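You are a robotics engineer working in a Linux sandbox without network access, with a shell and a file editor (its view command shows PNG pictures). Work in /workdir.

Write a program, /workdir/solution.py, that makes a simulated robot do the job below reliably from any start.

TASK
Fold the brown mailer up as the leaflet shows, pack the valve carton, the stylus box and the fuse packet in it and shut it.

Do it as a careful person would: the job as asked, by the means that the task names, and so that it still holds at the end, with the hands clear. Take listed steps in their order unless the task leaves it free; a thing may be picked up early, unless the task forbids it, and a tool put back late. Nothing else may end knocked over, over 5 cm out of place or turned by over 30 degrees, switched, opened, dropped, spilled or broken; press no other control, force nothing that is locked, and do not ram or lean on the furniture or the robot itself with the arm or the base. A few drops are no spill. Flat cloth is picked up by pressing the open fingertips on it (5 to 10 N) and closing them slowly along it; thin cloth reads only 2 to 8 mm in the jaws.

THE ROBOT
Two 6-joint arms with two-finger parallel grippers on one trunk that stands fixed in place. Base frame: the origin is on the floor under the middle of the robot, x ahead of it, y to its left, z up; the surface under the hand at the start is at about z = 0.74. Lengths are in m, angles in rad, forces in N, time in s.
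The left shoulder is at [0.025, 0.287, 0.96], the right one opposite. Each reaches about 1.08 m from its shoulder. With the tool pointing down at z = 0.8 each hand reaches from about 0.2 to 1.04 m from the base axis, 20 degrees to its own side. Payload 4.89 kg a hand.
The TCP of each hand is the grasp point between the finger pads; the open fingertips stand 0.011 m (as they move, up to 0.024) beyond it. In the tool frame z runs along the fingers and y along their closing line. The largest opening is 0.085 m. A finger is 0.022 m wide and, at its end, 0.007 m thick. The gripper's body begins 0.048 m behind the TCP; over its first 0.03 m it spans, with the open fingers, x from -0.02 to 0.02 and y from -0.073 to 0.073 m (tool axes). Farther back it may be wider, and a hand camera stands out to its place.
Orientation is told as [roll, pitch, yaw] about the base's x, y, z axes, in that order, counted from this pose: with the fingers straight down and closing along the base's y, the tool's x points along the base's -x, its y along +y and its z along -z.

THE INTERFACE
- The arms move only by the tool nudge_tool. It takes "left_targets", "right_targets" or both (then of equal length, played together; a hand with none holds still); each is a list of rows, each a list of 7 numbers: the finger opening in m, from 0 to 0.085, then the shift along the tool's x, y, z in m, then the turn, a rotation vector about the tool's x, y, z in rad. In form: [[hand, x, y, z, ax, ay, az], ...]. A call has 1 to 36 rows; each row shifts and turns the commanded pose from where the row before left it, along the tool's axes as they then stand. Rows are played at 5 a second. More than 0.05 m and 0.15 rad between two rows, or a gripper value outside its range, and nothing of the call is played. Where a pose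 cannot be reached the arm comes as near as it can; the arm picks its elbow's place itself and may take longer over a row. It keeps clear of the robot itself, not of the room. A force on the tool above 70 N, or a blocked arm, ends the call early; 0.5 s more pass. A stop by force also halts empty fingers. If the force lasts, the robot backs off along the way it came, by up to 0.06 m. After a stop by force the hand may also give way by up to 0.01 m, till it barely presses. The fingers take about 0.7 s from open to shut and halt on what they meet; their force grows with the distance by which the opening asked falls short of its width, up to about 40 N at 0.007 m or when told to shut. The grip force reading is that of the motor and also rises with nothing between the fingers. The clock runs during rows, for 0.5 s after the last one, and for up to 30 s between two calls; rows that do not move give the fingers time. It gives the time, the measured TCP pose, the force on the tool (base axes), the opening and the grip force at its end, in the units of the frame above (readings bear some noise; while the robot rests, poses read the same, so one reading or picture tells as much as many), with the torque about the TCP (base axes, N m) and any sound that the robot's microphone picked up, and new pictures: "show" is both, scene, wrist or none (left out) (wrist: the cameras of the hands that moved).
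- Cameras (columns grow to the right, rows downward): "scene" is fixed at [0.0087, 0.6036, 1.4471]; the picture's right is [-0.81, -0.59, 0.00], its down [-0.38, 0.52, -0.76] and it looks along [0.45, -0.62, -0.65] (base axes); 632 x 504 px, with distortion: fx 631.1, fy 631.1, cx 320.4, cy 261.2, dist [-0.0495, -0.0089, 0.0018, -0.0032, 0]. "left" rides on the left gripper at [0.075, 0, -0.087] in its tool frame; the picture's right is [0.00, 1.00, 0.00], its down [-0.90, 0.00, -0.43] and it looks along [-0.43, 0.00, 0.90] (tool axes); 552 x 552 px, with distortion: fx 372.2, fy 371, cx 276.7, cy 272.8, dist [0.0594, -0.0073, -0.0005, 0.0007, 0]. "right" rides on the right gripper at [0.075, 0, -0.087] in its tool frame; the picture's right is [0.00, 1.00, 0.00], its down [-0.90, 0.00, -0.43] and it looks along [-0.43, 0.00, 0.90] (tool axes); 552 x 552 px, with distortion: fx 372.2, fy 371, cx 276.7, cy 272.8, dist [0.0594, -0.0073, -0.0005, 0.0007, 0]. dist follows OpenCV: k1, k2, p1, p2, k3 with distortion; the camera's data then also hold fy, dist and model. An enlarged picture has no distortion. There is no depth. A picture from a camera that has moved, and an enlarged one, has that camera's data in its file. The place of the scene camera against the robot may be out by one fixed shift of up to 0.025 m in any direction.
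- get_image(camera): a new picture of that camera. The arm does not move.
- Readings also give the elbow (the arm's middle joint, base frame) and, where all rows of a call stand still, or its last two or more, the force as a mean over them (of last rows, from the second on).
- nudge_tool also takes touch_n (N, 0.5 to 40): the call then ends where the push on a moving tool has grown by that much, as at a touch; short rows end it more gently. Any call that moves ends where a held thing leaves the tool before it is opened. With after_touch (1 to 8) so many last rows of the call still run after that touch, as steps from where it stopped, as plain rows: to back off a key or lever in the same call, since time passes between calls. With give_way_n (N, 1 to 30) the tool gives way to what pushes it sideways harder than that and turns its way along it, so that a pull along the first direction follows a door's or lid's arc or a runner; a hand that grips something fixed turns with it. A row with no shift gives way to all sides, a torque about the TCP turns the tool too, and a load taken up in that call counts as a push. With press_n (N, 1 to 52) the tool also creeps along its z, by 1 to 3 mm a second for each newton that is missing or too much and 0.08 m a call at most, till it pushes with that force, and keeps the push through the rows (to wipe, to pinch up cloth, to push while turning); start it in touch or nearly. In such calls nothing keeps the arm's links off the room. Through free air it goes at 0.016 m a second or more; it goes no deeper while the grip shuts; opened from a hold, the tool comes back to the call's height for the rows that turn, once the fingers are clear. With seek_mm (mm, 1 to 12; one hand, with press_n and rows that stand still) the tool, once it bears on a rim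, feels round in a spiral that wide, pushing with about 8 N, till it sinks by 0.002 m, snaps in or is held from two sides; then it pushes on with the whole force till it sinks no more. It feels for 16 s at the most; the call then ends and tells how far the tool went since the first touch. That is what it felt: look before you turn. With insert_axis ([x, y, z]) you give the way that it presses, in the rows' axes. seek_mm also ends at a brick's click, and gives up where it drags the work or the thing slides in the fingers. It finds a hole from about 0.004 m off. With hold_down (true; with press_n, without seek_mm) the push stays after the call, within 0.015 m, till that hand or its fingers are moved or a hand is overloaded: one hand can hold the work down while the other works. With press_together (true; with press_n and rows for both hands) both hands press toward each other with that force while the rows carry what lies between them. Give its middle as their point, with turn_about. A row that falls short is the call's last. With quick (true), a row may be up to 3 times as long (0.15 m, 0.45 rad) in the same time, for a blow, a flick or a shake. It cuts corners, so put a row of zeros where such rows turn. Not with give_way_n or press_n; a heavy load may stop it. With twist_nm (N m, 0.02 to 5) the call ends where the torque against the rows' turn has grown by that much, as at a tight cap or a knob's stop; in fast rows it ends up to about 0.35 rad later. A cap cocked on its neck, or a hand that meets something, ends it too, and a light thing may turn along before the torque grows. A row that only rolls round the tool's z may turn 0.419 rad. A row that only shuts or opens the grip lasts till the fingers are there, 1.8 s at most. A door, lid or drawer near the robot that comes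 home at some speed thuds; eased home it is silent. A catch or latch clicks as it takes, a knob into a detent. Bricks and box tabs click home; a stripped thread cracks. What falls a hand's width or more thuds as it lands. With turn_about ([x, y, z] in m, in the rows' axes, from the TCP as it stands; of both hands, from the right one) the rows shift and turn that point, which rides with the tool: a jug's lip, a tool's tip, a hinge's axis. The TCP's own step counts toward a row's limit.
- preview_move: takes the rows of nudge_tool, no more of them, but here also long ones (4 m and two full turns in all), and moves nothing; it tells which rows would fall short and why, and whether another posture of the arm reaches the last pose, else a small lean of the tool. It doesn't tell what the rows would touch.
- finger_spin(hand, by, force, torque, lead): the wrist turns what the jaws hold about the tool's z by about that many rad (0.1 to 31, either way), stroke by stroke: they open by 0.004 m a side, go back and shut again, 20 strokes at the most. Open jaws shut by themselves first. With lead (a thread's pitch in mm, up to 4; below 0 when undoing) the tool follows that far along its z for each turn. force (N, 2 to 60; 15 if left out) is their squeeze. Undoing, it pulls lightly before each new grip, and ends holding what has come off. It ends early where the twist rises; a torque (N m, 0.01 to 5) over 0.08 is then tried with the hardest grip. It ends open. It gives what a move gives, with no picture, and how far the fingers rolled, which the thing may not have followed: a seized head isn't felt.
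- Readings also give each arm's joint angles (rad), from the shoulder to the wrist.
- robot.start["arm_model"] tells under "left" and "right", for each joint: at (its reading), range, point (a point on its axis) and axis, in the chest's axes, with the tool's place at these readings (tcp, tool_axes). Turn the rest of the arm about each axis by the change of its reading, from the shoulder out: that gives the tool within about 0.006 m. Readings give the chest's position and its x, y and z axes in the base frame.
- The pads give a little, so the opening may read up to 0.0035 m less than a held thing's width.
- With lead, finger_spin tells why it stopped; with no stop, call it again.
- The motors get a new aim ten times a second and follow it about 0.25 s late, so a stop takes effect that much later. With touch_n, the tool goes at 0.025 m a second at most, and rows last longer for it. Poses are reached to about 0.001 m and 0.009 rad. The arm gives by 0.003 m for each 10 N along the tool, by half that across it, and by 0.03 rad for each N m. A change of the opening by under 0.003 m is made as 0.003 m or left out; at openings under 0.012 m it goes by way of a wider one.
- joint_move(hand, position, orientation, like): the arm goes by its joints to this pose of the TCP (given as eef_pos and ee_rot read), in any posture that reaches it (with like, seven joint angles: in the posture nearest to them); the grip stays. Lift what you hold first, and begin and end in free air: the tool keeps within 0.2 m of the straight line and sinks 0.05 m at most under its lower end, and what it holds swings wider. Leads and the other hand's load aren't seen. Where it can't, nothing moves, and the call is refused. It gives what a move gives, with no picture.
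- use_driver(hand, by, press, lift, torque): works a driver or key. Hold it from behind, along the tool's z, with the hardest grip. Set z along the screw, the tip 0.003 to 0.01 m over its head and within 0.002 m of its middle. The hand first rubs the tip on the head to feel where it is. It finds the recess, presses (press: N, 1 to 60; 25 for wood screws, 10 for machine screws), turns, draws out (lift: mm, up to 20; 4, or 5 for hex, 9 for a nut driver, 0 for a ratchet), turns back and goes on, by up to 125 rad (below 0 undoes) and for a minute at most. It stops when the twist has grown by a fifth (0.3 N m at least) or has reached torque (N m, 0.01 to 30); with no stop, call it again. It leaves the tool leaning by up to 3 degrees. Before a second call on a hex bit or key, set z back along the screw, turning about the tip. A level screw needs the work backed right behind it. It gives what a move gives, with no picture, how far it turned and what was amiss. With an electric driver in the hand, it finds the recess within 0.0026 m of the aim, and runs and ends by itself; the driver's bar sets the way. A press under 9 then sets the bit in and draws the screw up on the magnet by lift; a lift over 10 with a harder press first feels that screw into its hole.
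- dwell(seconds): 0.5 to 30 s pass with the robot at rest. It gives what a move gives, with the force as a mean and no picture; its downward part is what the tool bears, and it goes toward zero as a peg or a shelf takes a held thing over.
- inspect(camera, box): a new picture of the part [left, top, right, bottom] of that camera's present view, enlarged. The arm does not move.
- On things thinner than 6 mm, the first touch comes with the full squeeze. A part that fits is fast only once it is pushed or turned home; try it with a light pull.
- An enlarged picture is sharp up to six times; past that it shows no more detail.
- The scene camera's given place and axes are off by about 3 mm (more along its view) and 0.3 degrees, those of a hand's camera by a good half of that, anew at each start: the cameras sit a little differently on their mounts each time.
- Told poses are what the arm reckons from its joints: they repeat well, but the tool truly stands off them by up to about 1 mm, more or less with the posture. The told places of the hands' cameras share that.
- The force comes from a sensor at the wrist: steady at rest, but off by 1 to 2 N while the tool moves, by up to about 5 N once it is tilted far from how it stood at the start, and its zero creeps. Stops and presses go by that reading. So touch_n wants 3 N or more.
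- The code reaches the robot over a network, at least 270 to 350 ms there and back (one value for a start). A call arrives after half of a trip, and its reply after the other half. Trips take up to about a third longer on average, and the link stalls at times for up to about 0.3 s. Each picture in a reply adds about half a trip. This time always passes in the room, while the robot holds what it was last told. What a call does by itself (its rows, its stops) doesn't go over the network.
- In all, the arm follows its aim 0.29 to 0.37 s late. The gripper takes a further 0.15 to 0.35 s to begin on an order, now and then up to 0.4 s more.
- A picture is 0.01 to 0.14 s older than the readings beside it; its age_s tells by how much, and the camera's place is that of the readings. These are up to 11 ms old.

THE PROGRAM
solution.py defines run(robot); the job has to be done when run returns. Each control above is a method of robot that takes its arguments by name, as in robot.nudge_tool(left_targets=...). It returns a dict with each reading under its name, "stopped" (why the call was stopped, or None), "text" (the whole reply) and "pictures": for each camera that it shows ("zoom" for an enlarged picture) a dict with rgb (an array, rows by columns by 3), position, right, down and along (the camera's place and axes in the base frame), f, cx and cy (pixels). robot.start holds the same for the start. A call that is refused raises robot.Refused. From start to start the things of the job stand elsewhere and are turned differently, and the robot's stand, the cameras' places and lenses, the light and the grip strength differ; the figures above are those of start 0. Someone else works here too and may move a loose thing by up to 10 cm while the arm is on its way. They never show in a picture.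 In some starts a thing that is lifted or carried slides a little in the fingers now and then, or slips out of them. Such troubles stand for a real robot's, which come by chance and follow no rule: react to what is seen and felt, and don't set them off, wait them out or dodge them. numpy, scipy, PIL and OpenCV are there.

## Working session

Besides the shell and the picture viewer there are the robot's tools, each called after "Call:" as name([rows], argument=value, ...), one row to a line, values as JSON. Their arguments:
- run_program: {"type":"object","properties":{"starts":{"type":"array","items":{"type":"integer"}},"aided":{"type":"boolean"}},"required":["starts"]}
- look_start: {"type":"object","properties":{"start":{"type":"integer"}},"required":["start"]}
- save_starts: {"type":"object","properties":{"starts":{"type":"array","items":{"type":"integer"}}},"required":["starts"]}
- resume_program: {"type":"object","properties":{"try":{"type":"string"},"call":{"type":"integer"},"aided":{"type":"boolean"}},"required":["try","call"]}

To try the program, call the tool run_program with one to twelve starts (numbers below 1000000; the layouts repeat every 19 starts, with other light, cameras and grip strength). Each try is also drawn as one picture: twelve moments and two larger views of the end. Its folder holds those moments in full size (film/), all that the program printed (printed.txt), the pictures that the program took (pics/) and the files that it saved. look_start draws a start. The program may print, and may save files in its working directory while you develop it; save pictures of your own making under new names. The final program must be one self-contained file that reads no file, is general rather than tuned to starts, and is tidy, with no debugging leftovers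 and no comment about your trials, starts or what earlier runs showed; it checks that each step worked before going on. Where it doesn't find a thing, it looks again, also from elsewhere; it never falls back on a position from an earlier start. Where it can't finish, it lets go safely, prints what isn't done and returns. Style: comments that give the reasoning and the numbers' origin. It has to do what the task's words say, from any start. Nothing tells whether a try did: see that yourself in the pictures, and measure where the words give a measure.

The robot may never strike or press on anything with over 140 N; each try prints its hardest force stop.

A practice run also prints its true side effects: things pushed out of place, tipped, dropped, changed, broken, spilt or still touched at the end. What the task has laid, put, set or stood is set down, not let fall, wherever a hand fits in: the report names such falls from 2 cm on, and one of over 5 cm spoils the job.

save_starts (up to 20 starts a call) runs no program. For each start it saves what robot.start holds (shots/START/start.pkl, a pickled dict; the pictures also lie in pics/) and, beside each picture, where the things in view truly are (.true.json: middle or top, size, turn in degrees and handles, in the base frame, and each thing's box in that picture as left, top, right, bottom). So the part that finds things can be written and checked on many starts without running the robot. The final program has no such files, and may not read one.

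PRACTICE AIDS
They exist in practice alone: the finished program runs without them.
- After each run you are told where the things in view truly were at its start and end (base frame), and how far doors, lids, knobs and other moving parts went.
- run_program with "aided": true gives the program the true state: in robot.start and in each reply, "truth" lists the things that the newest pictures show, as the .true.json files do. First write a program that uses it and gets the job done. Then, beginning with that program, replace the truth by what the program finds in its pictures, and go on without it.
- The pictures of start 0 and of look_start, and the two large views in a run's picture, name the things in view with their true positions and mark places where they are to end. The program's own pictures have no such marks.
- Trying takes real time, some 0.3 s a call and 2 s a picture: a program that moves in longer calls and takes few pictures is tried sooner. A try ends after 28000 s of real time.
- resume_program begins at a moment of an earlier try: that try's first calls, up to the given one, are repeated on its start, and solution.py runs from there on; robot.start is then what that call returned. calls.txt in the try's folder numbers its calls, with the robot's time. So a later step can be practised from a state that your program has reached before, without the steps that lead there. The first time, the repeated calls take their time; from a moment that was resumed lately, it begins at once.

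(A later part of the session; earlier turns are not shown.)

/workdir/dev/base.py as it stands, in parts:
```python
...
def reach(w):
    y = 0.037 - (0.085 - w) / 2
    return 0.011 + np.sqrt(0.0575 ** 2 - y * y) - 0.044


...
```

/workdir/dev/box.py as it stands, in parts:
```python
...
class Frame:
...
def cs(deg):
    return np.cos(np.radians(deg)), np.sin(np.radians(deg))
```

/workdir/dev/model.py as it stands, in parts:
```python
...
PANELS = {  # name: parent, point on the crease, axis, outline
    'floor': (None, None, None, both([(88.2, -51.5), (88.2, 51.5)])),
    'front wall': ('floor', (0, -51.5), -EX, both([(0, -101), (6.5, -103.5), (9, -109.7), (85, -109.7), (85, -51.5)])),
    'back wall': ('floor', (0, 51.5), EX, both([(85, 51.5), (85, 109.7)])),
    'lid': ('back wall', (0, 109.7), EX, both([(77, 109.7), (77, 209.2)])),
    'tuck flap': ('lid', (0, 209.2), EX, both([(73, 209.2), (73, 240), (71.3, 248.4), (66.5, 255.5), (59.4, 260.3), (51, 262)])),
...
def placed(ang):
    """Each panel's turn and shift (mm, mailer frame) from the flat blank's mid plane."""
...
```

Call:
run_program(starts=[12], aided=true)

```text
start 12: the program ran to its end; ended at 93 s after 22 calls; force stops 0; side effects: spares box is still touched; picture: runs/012_start12/film.png
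truly, at the start (base frame, m): brown mailer middle [0.411, -0.024, 0.741], turned -92.0 degrees; valve carton middle [0.623, 0.198, 0.752], turned 164.0 degrees; brown mailer inside top [0.415, -0.024, 0.743], turned -92.0 degrees; stylus box middle [0.527, -0.221, 0.749], turned -169.0 degrees; fuse packet middle [0.425, -0.3, 0.748], turned 42.0 degrees; brown mailer left back ear middle [0.494, 0.08, 0.741], turned to 0.0 degrees (shut 90.0, open 0.0); brown mailer left lid wing middle [0.575, 0.068, 0.741], turned to 0.0 degrees (shut 90.0, open 0.0); brown mailer left inner wall middle [0.418, 0.157, 0.741], turned to -0.0 degrees (shut 90.0, open 0.0); brown mailer left wall top middle [0.417, 0.125, 0.741], turned to -0.0 degrees (shut 90.0, open 0.0); brown mailer left outer wall middle [0.416, 0.093, 0.741], turned to -0.0 degrees (shut 90.0, open 0.0); brown mailer right inner wall middle [0.405, -0.206, 0.741], turned to -0.0 degrees (shut 90.0, open 0.0); brown mailer right lid wing middle [0.567, -0.128, 0.741], turned to 0.0 degrees (shut 90.0, open 0.0); brown mailer back wall middle [0.492, -0.027, 0.741], turned to -0.0 degrees (shut 90.0, open 0.0); brown mailer lid middle [0.571, -0.03, 0.741], turned to -0.0 degrees (shut 90.0, open 0.0); brown mailer right back ear middle [0.486, -0.135, 0.741], turned to 0.0 degrees (shut 90.0, open 0.0); brown mailer right wall top middle [0.406, -0.174, 0.741], turned to -0.0 degrees (shut 90.0, open 0.0)
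truly, at the end (base frame, m): brown mailer middle [0.415, -0.024, 0.741], turned -93.0 degrees; valve carton middle [0.623, 0.198, 0.752], turned 164.0 degrees; brown mailer inside top [0.419, -0.024, 0.743], turned -93.0 degrees; stylus box middle [0.527, -0.221, 0.749], turned -169.0 degrees; fuse packet middle [0.425, -0.3, 0.748], turned 42.0 degrees; brown mailer back wall middle [0.496, -0.029, 0.741], turned to 0.0 degrees (shut 90.0, open 0.0); brown mailer right outer wall middle [0.408, -0.141, 0.742], turned to 0.1 degrees (shut 90.0, open 0.0); brown mailer front wall middle [0.355, -0.02, 0.769], turned to 72.4 degrees (shut 90.0, open 0.0); brown mailer right back ear middle [0.487, -0.136, 0.742], turned to 0.1 degrees (shut 90.0, open 0.0); brown mailer right front ear middle [0.349, -0.127, 0.768], turned to 0.0 degrees (shut 90.0, open 0.0); brown mailer right wall top middle [0.406, -0.173, 0.742], turned to -0.0 degrees (shut 90.0, open 0.0); brown mailer left front ear middle [0.362, 0.087, 0.768], turned to -0.0 degrees (shut 90.0, open 0.0); brown mailer lid middle [0.574, -0.033, 0.742], turned to -0.0 degrees (shut 90.0, open 0.0); brown mailer right inner wall middle [0.404, -0.205, 0.742], turned to -0.0 degrees (shut 90.0, open 0.0); brown mailer right lid wing middle [0.569, -0.131, 0.742], turned to 0.0 degrees (shut 90.0, open 0.0); brown mailer left back ear middle [0.5, 0.079, 0.742], turned to 0.0 degrees (shut 90.0, open 0.0)
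truly, parts that move: brown mailer left back ear turns from 90 (shut) to 0 (open) degrees: 0 at the start, 0 to 0 on the way, 0 at the end; brown mailer left lid wing turns from 90 (shut) to 0 (open) degrees: 0 at the start, 0 to 0 on the way, 0 at the end; brown mailer left inner wall turns from 90 (shut) to 0 (open) degrees: -0 at the start, -0 to -0 on the way, -0 at the end; brown mailer left wall top turns from 90 (shut) to 0 (open) degrees: -0 at the start, -0 to -0 on the way, -0 at the end; brown mailer left outer wall turns from 90 (shut) to 0 (open) degrees: -0 at the start, -0 to 0.2 on the way, 0.1 at the end; brown mailer right inner wall turns from 90 (shut) to 0 (open) degrees: -0 at the start, -0 to -0 on the way, -0 at the end; brown mailer right lid wing turns from 90 (shut) to 0 (open) degrees: 0 at the start, 0 to 0 on the way, 0 at the end; brown mailer back wall turns from 90 (shut) to 0 (open) degrees: -0 at the start, -0 to -0 on the way, 0 at the end
z0 0.0 -0.0:7.2/-1.0 [ 0.   4.8 -0.7]
42.5:5.8/3.8
released 16.7:0.3/-0.0
[-0.1  2.9  0. ]
70 64.4:2.3/3.9 32.0:0.1/0.1
90 87.2:-2.0/4.3 44.7:-0.1/0.1
105 102.1:-1.5/4.1 53.2:-0.4/0.1
120 118.1:-2.3/3.5 62.9:-0.3/0.1
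135 133.0:0.0/3.2 75.9:-0.1/0.1
later 75.9:-0.2/0.3
```

```bash
cd /workdir/dev
cat > coll.py <<'E'
"""Offline clearance between a gripper and the mailer's panels (mm)."""
def _seg(y, s, a, b, r):
    a, b = np.array(a, float), np.array(b, float); d = b - a
    t = np.clip(((y - a[0]) * d[0] + (s - a[1]) * d[1]) / (d @ d), 0, 1)
    return np.hypot(y - a[0] - t * d[0], s - a[1] - t * d[1]) - r
def _ext(*ds):
    d = np.stack(ds); return np.linalg.norm(np.maximum(d, 0), axis=0) + np.minimum(d.max(0), 0)
def _rng(v, a, b): return np.maximum(a - v, v - b)
def grip_sdf(q, w):
    """q in tool axes from the TCP, mm."""
    e = reach(w) * 1000; h = w * 500
    x, y, s = q[:, 0], np.abs(q[:, 1]), -q[:, 2]; ax = np.abs(x); t = s + e
    top = (np.interp(h, [0, 20, 42.5], [56, 60, 63]), np.interp(h, [0, 20, 42.5], [64, 75, 88]))
    c, sn = cs(25.5); u = (x - 75) * c + (s - 87) * -sn; v = (x - 75) * sn + (s - 87) * c
    return {
        'tip': _ext(ax - 11, _rng(y, h, h + 7), _rng(t, 0, 12)),
        'step': _ext(ax - 8, _rng(y, h, h + 12), _rng(t, 6, 12)),
        'pad': _ext(ax - 11, _rng(y, h, h + 12), _rng(t, 12, 38)),
        'knuckle': _ext(ax - 14, _seg(y, t, (h + 7, 45), (h + 24, 48), 7)),
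        'coupler': _ext(ax - 14, _seg(y, s, (h + 24, 48 - e), top, 6.5)),
        'link': _ext(ax - 19.5, _seg(y, s, (h + 7, 52 - e), (13, 82), 6)),
        'palm': _ext(ax - 20, y - np.clip(15 + (s - 48), 15, 42), _rng(s, 48, 100)),
        'body': _ext(np.hypot(x, y) - np.clip(25 + (s - 88) * 0.7, 25, 40), _rng(s, 88, 200)),
        'wrist': _ext(np.hypot(x, y) - 50, _rng(s, 190, 300)),
        'camera': np.minimum(_ext(np.abs(u) - 16, y - 16, _rng(v, -3, 36)), _ext(y - 12, _seg(x, s, (38, 122), (72, 108), 5))),
    }
_S = {}
for _n, (_, _, _, _poly) in PANELS.items():
    P = np.array(_poly, np.float32); pts = []
    for a, b in zip(P, np.roll(P, -1, 0)):
        k = int(np.linalg.norm(b - a) / 2) + 1; pts += [a + (b - a) * i / k for i in range(k)]
    for x in np.arange(P[:, 0].min(), P[:, 0].max(), 4):
        for y in np.arange(P[:, 1].min(), P[:, 1].max(), 4):
            if cv2.pointPolygonTest(P, (float(x), float(y)), False) > 0: pts.append((x, y))
    _S[_n] = np.c_[np.array(pts), np.zeros(len(pts))]
_G = np.stack(np.meshgrid(np.arange(-450, 450, 8.), np.arange(-300, 300, 8.), [-T / 2]), -1).reshape(-1, 3)
def clear(F, pose, ang, n=3, skip=()):
    p, R, w = pose; pl = placed(ang); out = []
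    groups = [(k, _S[k] @ pl[k][0].T + pl[k][1]) for k in PANELS] + [('table', _G)]
    for k, pts in groups:
        q = ((pts / 1000) @ F.M.T + F.o - p) @ R * 1000
        for part, d in grip_sdf(q, w).items():
            if (k, part) not in skip and (None, part) not in skip: out.append((round(float(d.min()) - T / 2, 1), k, part))
    out.sort(); seen = set(); res = []
    for o in out:
        if o[1] not in seen: seen.add(o[1]); res.append(o)
    return res[:n]
def grip_pts(pose):
    p, R, w = pose
    g = np.stack(np.meshgrid(np.arange(-52, 105, 4.), np.arange(-76, 77, 4.), np.arange(-300, 26, 4.)), -1).reshape(-1, 3)
    d = np.min(list(grip_sdf(g, w).values()), 0)
    return g[(d < 0.5) & (d > -4)] / 1000 @ R.T + p
def hands_gap(a, b):
    q = (grip_pts(a) - b[0]) @ b[1] * 1000
    return min((round(float(d.min())), k) for k, d in grip_sdf(q, b[2]).items())
E
cat > t1.py <<'E'
exec(open('base.py').read() + open('box.py').read() + open('model.py').read() + open('coll.py').read())
F = Frame((0.45, 0), -90)
def tool(p, cam, lx=0, ly=0, w=0.0, at=(0,0,0)):
    return F.tool(p, cam, np.hypot(lx, ly), np.degrees(np.arctan2(ly, lx)), w, at)
TIP = np.array([(x, y, 0) for x in (-11, 11) for y in (-7, 7)] + [(x, y, -6) for x in (-8, 8) for y in (-12, 12)], float)
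def ear(kx, ky, phi, cam, lx, ly, r=36, z=7):
    c, s = cs(phi); e = np.array([kx * c, -ky * s, 0]); n = np.array([kx * s, ky * c, 0])
    R = F.M.T @ tool([0, 0, 0], cam, lx, ly)[1]
    V = TIP @ R.T
    p = np.array([85 * kx, 51.5 * ky, 0]) + r * e + (T / 2 - (V @ n).min()) * n
    p[2] = z - V[:, 2].min()
    return tool(p, cam, lx, ly)
for ky, name, other in ((1, 'right back ear', 'right front ear'), (-1, 'right front ear', 'right back ear')):
  for oa in (0, 92):
    print(name, 'other', oa)
    for phi in (0, 25, 50, 75, 90, 110, 130, 150, 166):
        ang = {'front wall': 86, 'back wall': 86, name: phi, other: oa}
        res = []
        for cam in (0, -30, -60, -90):
            for lx in (0, 10, 20, 30, 40):
                for ly in (-25, -12, 0, 12):
                    cl = [c for c in clear(F, ear(1, ky, phi, cam, lx, ly), ang, 4, skip=[(None, 'tip'), (None, 'step')]) if c[1] not in ('table',)]
                    own = [c for c in cl if c[1] == name]
                    sc = min([c[0] for c in cl if c[1] != name] + [10 + 3 * c[0] for c in own])
                    res.append((round(min(sc, 12)), cam, lx, ly))
        res.sort(reverse=True)
        print(' ', phi, res[0][0], [r[1:] for r in res if r[0] >= min(res[0][0] - 1, 9)][:14])
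    if ky == 1: break
E
time python3 t1.py
```

```text
right back ear other 0
  0 10 [(0, 40, 12), (0, 30, 12)]
  25 12 [(0, 30, 12), (-30, 40, 0), (-30, 30, 12), (-30, 40, 12), (-30, 30, 0), (0, 40, 12), (0, 40, 0), (-30, 40, -12), (-30, 20, 0)]
  50 12 [(0, 40, 12), (0, 40, 0), (0, 40, -12), (0, 30, 12), (0, 30, 0), (-30, 40, 0), (-30, 40, -12), (-30, 30, 12), (-30, 30, 0), (-60, 30, 0), (-60, 30, -12), (-60, 30, -25), (-60, 20, 0), (-30, 40, 12)]
  75 12 [(0, 40, 12), (0, 40, 0), (0, 40, -12), (-30, 40, 0), (-30, 40, -12), (-30, 30, 12), (-30, 30, 0), (-30, 30, -12), (-60, 30, 0), (-60, 30, -12), (-60, 30, -25), (-60, 20, 0), (-60, 20, -12), (-60, 20, -25)]
  90 12 [(0, 40, 12), (0, 40, 0), (0, 40, -12), (-30, 40, 0), (-30, 40, -12), (-30, 30, 0), (-30, 30, -12), (-30, 20, -12), (-60, 30, 0), (-60, 30, -12), (-60, 30, -25), (-60, 20, 0), (-60, 20, -12), (-60, 10, -12)]
  110 12 [(-30, 40, 0), (-30, 40, -12), (-30, 30, -12), (-60, 30, 0), (-60, 30, -12), (-60, 20, -12), (-60, 10, -12), (-90, 30, 0), (-90, 30, -12), (-90, 20, -12), (-90, 20, -25), (-90, 10, -12), (-90, 10, -25), (-90, 0, -25)]
  130 12 [(-30, 40, -12), (-60, 30, -12), (-60, 30, -25), (-60, 20, -12), (-60, 10, -12), (-60, 0, -12), (-90, 30, -12), (-90, 20, -12), (-90, 20, -25), (-90, 10, -12), (-90, 10, -25), (-90, 0, -12), (-90, 0, -25), (-60, 40, 0)]
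  150 12 [(-60, 30, -12), (-60, 30, -25), (-60, 20, -12), (-60, 20, -25), (-60, 10, -25), (-90, 30, -12), (-90, 20, -12), (-90, 20, -25), (-90, 10, -12), (-90, 10, -25), (-90, 0, -12), (-90, 0, -25), (-60, 40, -12), (-60, 40, -25)]
  166 12 [(-60, 30, -25), (-60, 20, -25), (-60, 10, -25), (-60, 0, -25), (-90, 30, -12), (-90, 20, -12), (-90, 20, -25), (-90, 10, -12), (-90, 10, -25), (-90, 0, -12), (-90, 0, -25), (-60, 40, -25), (-90, 30, -25), (-90, 40, -12)]
right front ear other 0
  0 12 [(0, 40, -25), (0, 30, -25), (0, 20, -25), (0, 10, -25), (0, 0, -25), (-30, 20, -25), (-60, 40, -25), (-60, 30, -25), (-60, 20, -25), (-60, 10, -25), (-60, 0, -25), (-90, 40, -12), (-90, 40, -25), (-90, 30, -12)]
  25 12 [(0, 40, -25), (0, 30, -25), (0, 20, -25), (-30, 40, -12), (-30, 40, -25), (-30, 30, -25), (-30, 20, -25), (-30, 10, -25), (-30, 0, -25), (-60, 30, 0), (-60, 30, -12), (-60, 30, -25), (-60, 20, 0), (-60, 20, -12)]
  50 12 [(0, 40, 12), (0, 40, 0), (0, 40, -12), (0, 30, -12), (0, 30, -25), (0, 20, -12), (0, 20, -25), (0, 10, -25), (-30, 40, 0), (-30, 40, -12), (-30, 40, -25), (-30, 30, 12), (-30, 30, 0), (-30, 30, -12)]
  75 12 [(0, 40, 12), (0, 40, 0), (0, 40, -12), (0, 30, 12), (0, 30, 0), (0, 30, -12), (0, 30, -25), (0, 20, 0), (0, 20, -12), (0, 20, -25), (0, 10, 0), (0, 10, -12), (-30, 40, 0), (-30, 40, -12)]
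  90 12 [(0, 40, 12), (0, 40, 0), (0, 40, -12), (0, 30, -12), (0, 30, -25), (-30, 40, 0), (-30, 40, -12), (-30, 40, -25), (-30, 30, 12), (-30, 30, 0), (-30, 30, -12), (-30, 20, 0), (-60, 30, 12), (-60, 30, 0)]
  110 12 [(0, 40, 0), (0, 40, -12), (-30, 40, 0), (-30, 30, 0), (-60, 30, 12), (-60, 30, 0), (-90, 30, 12), (-90, 30, 0), (-90, 30, -12), (-90, 20, 0), (-30, 40, -12), (-60, 40, 0), (-60, 20, 0), (0, 40, -25)]
  130 12 [(-90, 30, 0), (-90, 20, 0), (-60, 30, 0), (-60, 40, 12), (-60, 40, 0), (-60, 30, 12), (-90, 40, 12), (-90, 40, 0), (-90, 40, -12), (-90, 30, 12)]
  150 12 [(-60, 30, 12), (-60, 20, 12), (-90, 30, 12), (-90, 30, 0), (-90, 20, 12), (-90, 20, 0), (-60, 40, 12), (-90, 40, 12), (-90, 40, 0), (-90, 10, 0)]
  166 12 [(-90, 30, 12), (-90, 20, 12), (-90, 40, 12)]
right front ear other 92
  0 12 [(0, 40, -25), (0, 30, -25), (0, 20, -25), (0, 10, -25), (0, 0, -25), (-30, 20, -25), (-60, 40, -25), (-60, 30, -25), (-60, 20, -25), (-60, 10, -25), (-60, 0, -25), (-90, 40, -12), (-90, 40, -25), (-90, 30, -12)]
  25 12 [(0, 40, -25), (0, 30, -25), (0, 20, -25), (-30, 40, -12), (-30, 40, -25), (-30, 30, -25), (-30, 20, -25), (-30, 10, -25), (-30, 0, -25), (-60, 30, 0), (-60, 30, -12), (-60, 30, -25), (-60, 20, 0), (-60, 20, -12)]
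  50 12 [(0, 40, 12), (0, 40, 0), (0, 40, -12), (0, 30, -12), (0, 30, -25), (0, 20, -12), (0, 20, -25), (0, 10, -25), (-30, 40, 0), (-30, 40, -12), (-30, 40, -25), (-30, 30, 12), (-30, 30, 0), (-30, 30, -12)]
  75 12 [(0, 40, 12), (0, 40, 0), (0, 40, -12), (0, 30, 12), (0, 30, 0), (0, 30, -12), (0, 30, -25), (0, 20, 0), (0, 20, -12), (0, 20, -25), (0, 10, 0), (0, 10, -12), (-30, 40, 0), (-30, 40, -12)]
  90 12 [(0, 40, 12), (0, 40, 0), (0, 40, -12), (0, 30, -12), (0, 30, -25), (-30, 40, 0), (-30, 40, -12), (-30, 40, -25), (-30, 30, 12), (-30, 30, 0), (-30, 30, -12), (-30, 20, 0), (-60, 30, 12), (-60, 30, 0)]
  110 11 [(0, 40, -12), (-90, 30, -12), (0, 40, -25), (-90, 40, -12), (-30, 40, -12), (-90, 40, 0)]
  130 10 [(-90, 40, 0), (-90, 40, -12), (-90, 30, 0)]
  150 10 [(-90, 40, 0), (-90, 30, 0), (-90, 20, 0), (-90, 10, 0)]
  166 9 [(-90, 40, 12), (-90, 30, 12), (-90, 20, 12), (-90, 10, 12)]
real	0m16.944s
user	0m15.966s
sys	0m1.063s
```

```bash
cd /workdir; ls; ls dev; cat dev/base.py; cat dev/box.py; cat dev/model.py
```

```text
dev
geo.py
pics
runs
shots
solution.py
start0
base.py
box.py
cam.py
coll.py
e1.py
e2.py
e3.py
e4.py
e5.py
model.py
o1.py
t1.py
tile.py
import json
import numpy as np
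import cv2
from scipy.spatial.transform import Rotation as Rot

R0 = np.diag([-1.0, 1.0, -1.0])
HANDS = ('left', 'right')
TABLE = 0.74


def rot(axis, deg):
    a = np.asarray(axis, float)
    return Rot.from_rotvec(a / np.linalg.norm(a) * np.radians(deg)).as_matrix()


EX, EY, EZ = np.eye(3)


def reach(w):
    y = 0.037 - (0.085 - w) / 2
    return 0.011 + np.sqrt(0.0575 ** 2 - y * y) - 0.044


class Rig:
    def __init__(self, robot):
        self.robot = robot
        self.last = robot.start
        self.truth = {}
        self.cmd = {h: (*self.pose(h), min(0.085, self.last[h + '_width'])) for h in HANDS}
        self.note(robot.start)

    def note(self, r):
        if 'left_eef_pos' in r:
            self.last = r
        for t in r.get('truth') or []:
            self.truth[t['name']] = t
        self.seen = {t['name']: t for t in r.get('truth') or []}
        return r

    def pose(self, h):
        return np.array(self.last[h + '_eef_pos']), Rot.from_euler('xyz', self.last[h + '_ee_rot']).as_matrix() @ R0

    def force(self, h):
        return np.array(self.last[h + '_ft_force'])

    def resync(self, h):
        self.cmd[h] = (*self.pose(h), self.cmd[h][2])

    def line(self, a, b, step=0.04, turn=0.12, n=None):
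        rv = Rot.from_matrix(a[1].T @ b[1]).as_rotvec()
        if n is None:
            n = int(max(1, np.ceil(np.linalg.norm(b[0] - a[0]) / step), np.ceil(np.linalg.norm(rv) / turn)))
        return [(a[0] + (b[0] - a[0]) * k / n, a[1] @ Rot.from_rotvec(rv * k / n).as_matrix(), b[2]) for k in range(1, n + 1)]

    def path(self, h, poses, step=0.04, turn=0.12):
        out, a = [], self.cmd[h]
        for b in poses:
            out += self.line(a, b, step, turn)
            a = b
        return out

    def rows(self, a, path):
        rows = []
        for b in path:
            rows.append([float(b[2]), *map(float, a[1].T @ (b[0] - a[0])), *map(float, Rot.from_matrix(a[1].T @ b[1]).as_rotvec())])
            a = b
        return rows

    def play(self, paths, **kw):
        n = max(len(p) for p in paths.values())
        paths = {h: p + [p[-1]] * (n - len(p)) for h, p in paths.items()}
        show = kw.pop('show', None)
        for i in range(0, n, 36):
            args = {h + '_targets': self.rows(self.cmd[h], p[i:i + 36]) for h, p in paths.items()}
            if show and i + 36 >= n:
                args['show'] = show
            r = self.note(self.robot.nudge_tool(**args, **kw))
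            for h, p in paths.items():
                self.cmd[h] = p[i:i + 36][-1]
            if r['stopped']:
                for h in paths:
                    self.resync(h)
                break
        return r

    def go(self, step=0.04, turn=0.12, left=None, right=None, **kw):
        return self.play({h: self.path(h, p, step, turn) for h, p in (('left', left), ('right', right)) if p}, **kw)

    def err(self, h):
        p, R = self.pose(h)
        return np.round((p - self.cmd[h][0]) * 1000, 1), np.round(np.degrees(Rot.from_matrix(R @ self.cmd[h][1].T).as_rotvec()), 1)

T = 2.7
SHORT = {'left': 'L', 'right': 'R', 'front': 'f', 'back': 'b', 'outer': 'out', 'inner': 'in', 'wall': '', 'top': 'top', 'ear': 'e', 'lid': 'lid', 'wing': 'w', 'tuck': 'tuck', 'flap': ''}


def angles(g):
    out = {}
    for n, t in g.seen.items():
        if 'now' in t:
            out[''.join(SHORT[w] for w in n.split()[2:])] = t['now']
    m = g.seen.get('brown mailer')
    return ' '.join(f'{k}={v:.0f}' for k, v in sorted(out.items())) + (f" @{m['centre']} {m['yaw']} t{m['tilt']}" if m else '')


class Frame:
    def __init__(self, o, yaw):
        self.o, self.M = np.array([o[0], o[1], TABLE]), rot(EZ, yaw)

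    def pt(self, p):
        return self.o + self.M @ (np.asarray(p, float) / 1000)

    def inv(self, P):
        return (np.asarray(P) - self.o) @ self.M * 1000

    def tool(self, p, cam, lean=0, lean_to=None, w=0.0, at=(0, 0, 0)):
        """p: where the point `at` (tool axes, from the tips' middle) goes. cam: azimuth of the camera side."""
        R = rot(EZ, cam + 180) @ R0
        if lean:
            a = np.radians(cam if lean_to is None else lean_to)
            R = rot([-np.sin(a), np.cos(a), 0], lean) @ R
        R = self.M @ R
        return (self.pt(p) - R @ (np.array(at) / 1000 + [0, 0, reach(w)]), R, w)


def cs(deg):
    return np.cos(np.radians(deg)), np.sin(np.radians(deg))

def mirror(poly):
    return [(-x, y) for x, y in poly]


def both(half):
    return half + mirror(half)[::-1]


EAR = [(85, 55), (127.3, 55), (131.3, 59.3), (131.3, 92.3), (106, 106), (85, 107.5)]
PANELS = {  # name: parent, point on the crease, axis, outline
    'floor': (None, None, None, both([(88.2, -51.5), (88.2, 51.5)])),
    'front wall': ('floor', (0, -51.5), -EX, both([(0, -101), (6.5, -103.5), (9, -109.7), (85, -109.7), (85, -51.5)])),
    'back wall': ('floor', (0, 51.5), EX, both([(85, 51.5), (85, 109.7)])),
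    'lid': ('back wall', (0, 109.7), EX, both([(77, 109.7), (77, 209.2)])),
    'tuck flap': ('lid', (0, 209.2), EX, both([(73, 209.2), (73, 240), (71.3, 248.4), (66.5, 255.5), (59.4, 260.3), (51, 262)])),
}
for side, k in (('left', -1), ('right', 1)):
    def sided(poly, k=k):
        return [(k * x, y) for x, y in poly]
    PANELS.update({
        side + ' front ear': ('front wall', (85 * k, 0), -k * EY, sided([(x, -y) for x, y in EAR])),
        side + ' back ear': ('back wall', (85 * k, 0), -k * EY, sided(EAR)),
        side + ' outer wall': ('floor', (88.2 * k, 0), -k * EY, sided([(88.2, -53.5), (146.4, -53.5), (146.4, 53.5), (88.2, 53.5)])),
        side + ' wall top': (side + ' outer wall', (146.4 * k, 0), -k * EY, sided([(146.4, -49.8), (153.2, -49.5), (153.2, 49.5), (146.4, 49.8)])),
        side + ' inner wall': (side + ' wall top', (153.2 * k, 0), -k * EY, sided([(153.2, -49.5), (209, -46.4), (209, 46.4), (153.2, 49.5)])),
        side + ' lid wing': ('lid', (77 * k, 0), -k * EY, sided([(77, 112), (85, 112.7), (93, 116), (101, 121.5), (110, 131), (118, 141), (126, 153.5), (126, 185), (77, 203.3)])),
    })


def placed(ang):
    """Each panel's turn and shift (mm, mailer frame) from the flat blank's mid plane."""
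    out = {'floor': (np.eye(3), np.array([0, 0, T / 2]))}
    for n, (par, piv, ax, _) in PANELS.items():
        if par:
            Rp, tp = out[par]
            R = rot(ax, ang.get(n, 0.0))
            p = np.array([*piv, 0.0])
            out[n] = (Rp @ R, tp + Rp @ (p - R @ p))
    return out


def on(ang, name, x, y, z=0.0):
    R, t = placed(ang)[name]
    return R @ np.array([x, y, z], float) + t


PIV = {'front wall': (0, -51.5), 'back wall': (0, 51.5), 'lid': (0, 109.7), 'tuck flap': (0, 209.2)}
for side, k in (('left', -1), ('right', 1)):
    PIV.update({side + ' front ear': (85 * k, -81.3), side + ' back ear': (85 * k, 81.3), side + ' outer wall': (88.2 * k, 0), side + ' wall top': (146.4 * k, 0),
                side + ' inner wall': (153.2 * k, 0), side + ' lid wing': (77 * k, 157.8)})


def true_state(g):
    ang = {n[13:]: t['now'] for n, t in g.truth.items() if 'now' in t}
    m = g.seen['brown mailer']
    A, B = [np.zeros(2)], [np.array(m['centre'][:2])]
    for n, t in g.seen.items():
        if 'now' in t:
            par = PANELS[n[13:]][0]
            chain = True
            while par != 'floor':
                chain &= 'brown mailer ' + par in g.seen
                par = PANELS[par][0]
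            if chain:
                A.append(on(ang, n[13:], *PIV[n[13:]])[:2] / 1000); B.append(np.array(t['pivot'][:2]))
    A, B = np.array(A), np.array(B)
    a, b = A - A.mean(0), B - B.mean(0)
    yaw = np.degrees(np.arctan2((a[:, 0] * b[:, 1] - a[:, 1] * b[:, 0]).sum(), (a * b).sum())) if len(A) > 3 else m['yaw']
    o = B.mean(0) - rot(EZ, yaw)[:2, :2] @ A.mean(0)
    F = Frame(o, yaw); F.yaw = yaw
    return F, ang
```

```bash
cd /workdir; cat dev/e5.py; cat dev/coll.py; cat dev/cam.py
```

```text
def run(robot):
    g = Rig(robot)
    F, _ = true_state(g); F0 = F
    def ang(n='front wall'):
        return g.truth['brown mailer ' + n]['now']
    def rep(h='left'):
        r = g.last
        f = np.array(r.get(h + '_mean force', r[h + '_ft_force'])) @ F.M
        c, sn = cs(ang())
        return f'{ang():.1f}:{-f[1] * c + f[2] * sn:.1f}/{-f[1] * sn - f[2] * c:.1f}'
    hold = lambda z: F0.tool([20, 22, z], -90, 25, 0, at=(0, 7, 0))
    fins = {'side': lambda y, z: F.tool([-40, y, z], -90, 1, 90, at=(-11, 0, 0)),
            'inner': lambda y, z: F.tool([-40, y, z], 180, 4, -90, w=0.05, at=(0, -25, 0)),
            'outer': lambda y, z: F.tool([-40, y, z], 180, 1, 90, at=(0, 7, 0))}
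    fin = fins['inner']
    g.go(left=[fin(-115, 150), fin(-115, 8)], right=[hold(150), hold(12)], show='both')
    g.go(right=[hold(3)], step=0.004)
    g.play({'right': [g.cmd['right']] * 6}, press_n=35, hold_down=True, insert_axis=list(g.cmd['right'][1].T @ -EZ))
    def arc(th):
        c, s = cs(th)
        return fin(-51.5 - 58.2 * c, 58.2 * s)
    def start(N):
        g.go(left=[fin(-116, 30), fin(-116, 8), fin(-116, 8), fin(-116, 8)])
        g.go(left=[fin(-116, -5)], touch_n=3, step=0.002)
        z0 = (F.inv(g.pose('left')[0]) - F.inv(fin(-116, 0)[0]))[2]
        g.go(left=[fin(-111, z0 + 0.2)])
        ax = list(g.cmd['left'][1].T @ F.M[:, 1])
        g.play({'left': [g.cmd['left']] * 5}, press_n=N, insert_axis=ax)
        print('z0', round(z0, 1), rep(), np.round(g.err('left')[0] @ F.M, 1))
        g.cmd['left'] = arc(0)
        return ax
    F, _ = true_state(g)
    ax = start(12)
    ax = list(g.cmd['left'][1].T @ F.M @ [0, cs(15)[0], -cs(15)[1]])
    g.play({'left': [arc(t) for t in range(2, 45, 3)]}, press_n=12, insert_axis=ax); print(rep())
    p, R, w = g.cmd['left']
    g.play({'left': [(p - F.M[:, 1] * 0.03, R, w)] * 3}); g.resync('left'); print('released', rep())
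    L = 58.2
    def arc(th):
        c, s = cs(th)
        if th <= 45:
            return fin(-51.5 - L * c - 1.35 * s, 0.6 + (L * s) * 0.75)
        if th <= 90:
            k = (th - 45) / 45
            return fin(-51.5 - L * c - 1.35 * s, 31.5 + 12 * k)
        return fin(-51.5 - 43.6 * c - 1.35 * s, 1.35 + 43.6 * s - 1.35 * c)
    F, _ = true_state(g); print(np.round(F0.inv(F.o), 1))
    if ang() < 10: return
    fin = lambda y, z: F.tool([-45, y, z], -90, 18, 225, at=(-11, 0, 0))
    g.go(left=[fin(-130, 50), fin(-125, 6), arc(15)])
    th = 20
    for to in (70, 90, 105, 120, 135):
        p = [arc(a) for a in np.arange(th, to + 0.1, 5)]
        g.play({'left': p + [p[-1]] * 3}); a = rep()
        back = to - 55
        p = [arc(a) for a in np.arange(to, back - 0.1, -5)]
        g.play({'left': p + [p[-1]] * 3}); print(to, a, rep())
        th = back
    g.note(robot.dwell(seconds=20)); print('later', rep())
    g.go(left=[fin(-125, 100)], show='both')
"""Offline clearance between a gripper and the mailer's panels (mm)."""
def _seg(y, s, a, b, r):
    a, b = np.array(a, float), np.array(b, float); d = b - a
    t = np.clip(((y - a[0]) * d[0] + (s - a[1]) * d[1]) / (d @ d), 0, 1)
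    return np.hypot(y - a[0] - t * d[0], s - a[1] - t * d[1]) - r
def _ext(*ds):
    d = np.stack(ds); return np.linalg.norm(np.maximum(d, 0), axis=0) + np.minimum(d.max(0), 0)
def _rng(v, a, b): return np.maximum(a - v, v - b)
def grip_sdf(q, w):
    """q in tool axes from the TCP, mm."""
    e = reach(w) * 1000; h = w * 500
    x, y, s = q[:, 0], np.abs(q[:, 1]), -q[:, 2]; ax = np.abs(x); t = s + e
    top = (np.interp(h, [0, 20, 42.5], [56, 60, 63]), np.interp(h, [0, 20, 42.5], [64, 75, 88]))
    c, sn = cs(25.5); u = (x - 75) * c + (s - 87) * -sn; v = (x - 75) * sn + (s - 87) * c
    return {
        'tip': _ext(ax - 11, _rng(y, h, h + 7), _rng(t, 0, 12)),
        'step': _ext(ax - 8, _rng(y, h, h + 12), _rng(t, 6, 12)),
        'pad': _ext(ax - 11, _rng(y, h, h + 12), _rng(t, 12, 38)),
        'knuckle': _ext(ax - 14, _seg(y, t, (h + 7, 45), (h + 24, 48), 7)),
        'coupler': _ext(ax - 14, _seg(y, s, (h + 24, 48 - e), top, 6.5)),
        'link': _ext(ax - 19.5, _seg(y, s, (h + 7, 52 - e), (13, 82), 6)),
        'palm': _ext(ax - 20, y - np.clip(15 + (s - 48), 15, 42), _rng(s, 48, 100)),
        'body': _ext(np.hypot(x, y) - np.clip(25 + (s - 88) * 0.7, 25, 40), _rng(s, 88, 200)),
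        'wrist': _ext(np.hypot(x, y) - 50, _rng(s, 190, 300)),
        'camera': np.minimum(_ext(np.abs(u) - 16, y - 16, _rng(v, -3, 36)), _ext(y - 12, _seg(x, s, (38, 122), (72, 108), 5))),
    }
_S = {}
for _n, (_, _, _, _poly) in PANELS.items():
    P = np.array(_poly, np.float32); pts = []
    for a, b in zip(P, np.roll(P, -1, 0)):
        k = int(np.linalg.norm(b - a) / 2) + 1; pts += [a + (b - a) * i / k for i in range(k)]
    for x in np.arange(P[:, 0].min(), P[:, 0].max(), 4):
        for y in np.arange(P[:, 1].min(), P[:, 1].max(), 4):
            if cv2.pointPolygonTest(P, (float(x), float(y)), False) > 0: pts.append((x, y))
    _S[_n] = np.c_[np.array(pts), np.zeros(len(pts))]
_G = np.stack(np.meshgrid(np.arange(-450, 450, 8.), np.arange(-300, 300, 8.), [-T / 2]), -1).reshape(-1, 3)
def clear(F, pose, ang, n=3, skip=()):
    p, R, w = pose; pl = placed(ang); out = []
    groups = [(k, _S[k] @ pl[k][0].T + pl[k][1]) for k in PANELS] + [('table', _G)]
    for k, pts in groups:
        q = ((pts / 1000) @ F.M.T + F.o - p) @ R * 1000
        for part, d in grip_sdf(q, w).items():
            if (k, part) not in skip and (None, part) not in skip: out.append((round(float(d.min()) - T / 2, 1), k, part))
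    out.sort(); seen = set(); res = []
    for o in out:
        if o[1] not in seen: seen.add(o[1]); res.append(o)
    return res[:n]
def grip_pts(pose):
    p, R, w = pose
    g = np.stack(np.meshgrid(np.arange(-52, 105, 4.), np.arange(-76, 77, 4.), np.arange(-300, 26, 4.)), -1).reshape(-1, 3)
    d = np.min(list(grip_sdf(g, w).values()), 0)
    return g[(d < 0.5) & (d > -4)] / 1000 @ R.T + p
def hands_gap(a, b):
    q = (grip_pts(a) - b[0]) @ b[1] * 1000
    return min((round(float(d.min())), k) for k, d in grip_sdf(q, b[2]).items())
import json,cv2,numpy as np
def load(f):
    d=json.load(open(f[:-4]+'.json')); d={k:(np.array(v) if isinstance(v,list) else v) for k,v in d.items()}
    d['rgb']=cv2.imread(f)[...,::-1].copy(); return d
def project(pic,P):
    q=np.asarray(P,float)-pic['position']
    z=q@pic['along']; x=q@pic['right']/z; y=q@pic['down']/z
    d=pic.get('dist')
    if d is not None:
        k1,k2,p1,p2,k3=d; r2=x*x+y*y; s=1+r2*(k1+r2*(k2+r2*k3))
        x,y=x*s+2*p1*x*y+p2*(r2+2*x*x), y*s+p1*(r2+2*y*y)+2*p2*x*y
    return np.stack([pic['cx']+pic['f']*x,pic['cy']+pic.get('fy',pic['f'])*y],-1)
def ortho(pic,o,u,v,ur,vr,s,grid=10):
    U,V=np.meshgrid(np.arange(ur[0],ur[1],1/s),np.arange(vr[1],vr[0],-1/s))
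    P=o+U[...,None]*u/1000+V[...,None]*v/1000
    px=project(pic,P).astype(np.float32)
    m=cv2.remap(pic['rgb'][...,::-1],px[...,0],px[...,1],cv2.INTER_CUBIC).copy()
    if grid:
        o2=m.copy()
        for a in range(int(np.ceil(ur[0]/grid))*grid,ur[1],grid):
            x=int(round((a-ur[0])*s)); cv2.line(o2,(x,0),(x,m.shape[0]),(255,255,0) if a%50 else (255,0,0),1)
        for a in range(int(np.ceil(vr[0]/grid))*grid,vr[1],grid):
            y=int(round((vr[1]-a)*s)); cv2.line(o2,(0,y),(m.shape[1],y),(255,255,0) if a%50 else (255,0,0),1)
        m=cv2.addWeighted(m,0.7,o2,0.3,0)
        for a in range(int(np.ceil(ur[0]/50))*50,ur[1],50): cv2.putText(m,str(a),(int((a-ur[0])*s),12),0,0.45,(255,255,255),1)
        for a in range(int(np.ceil(vr[0]/50))*50,vr[1],50): cv2.putText(m,str(a),(0,int((vr[1]-a)*s)),0,0.45,(255,255,255),1)
    return m
```

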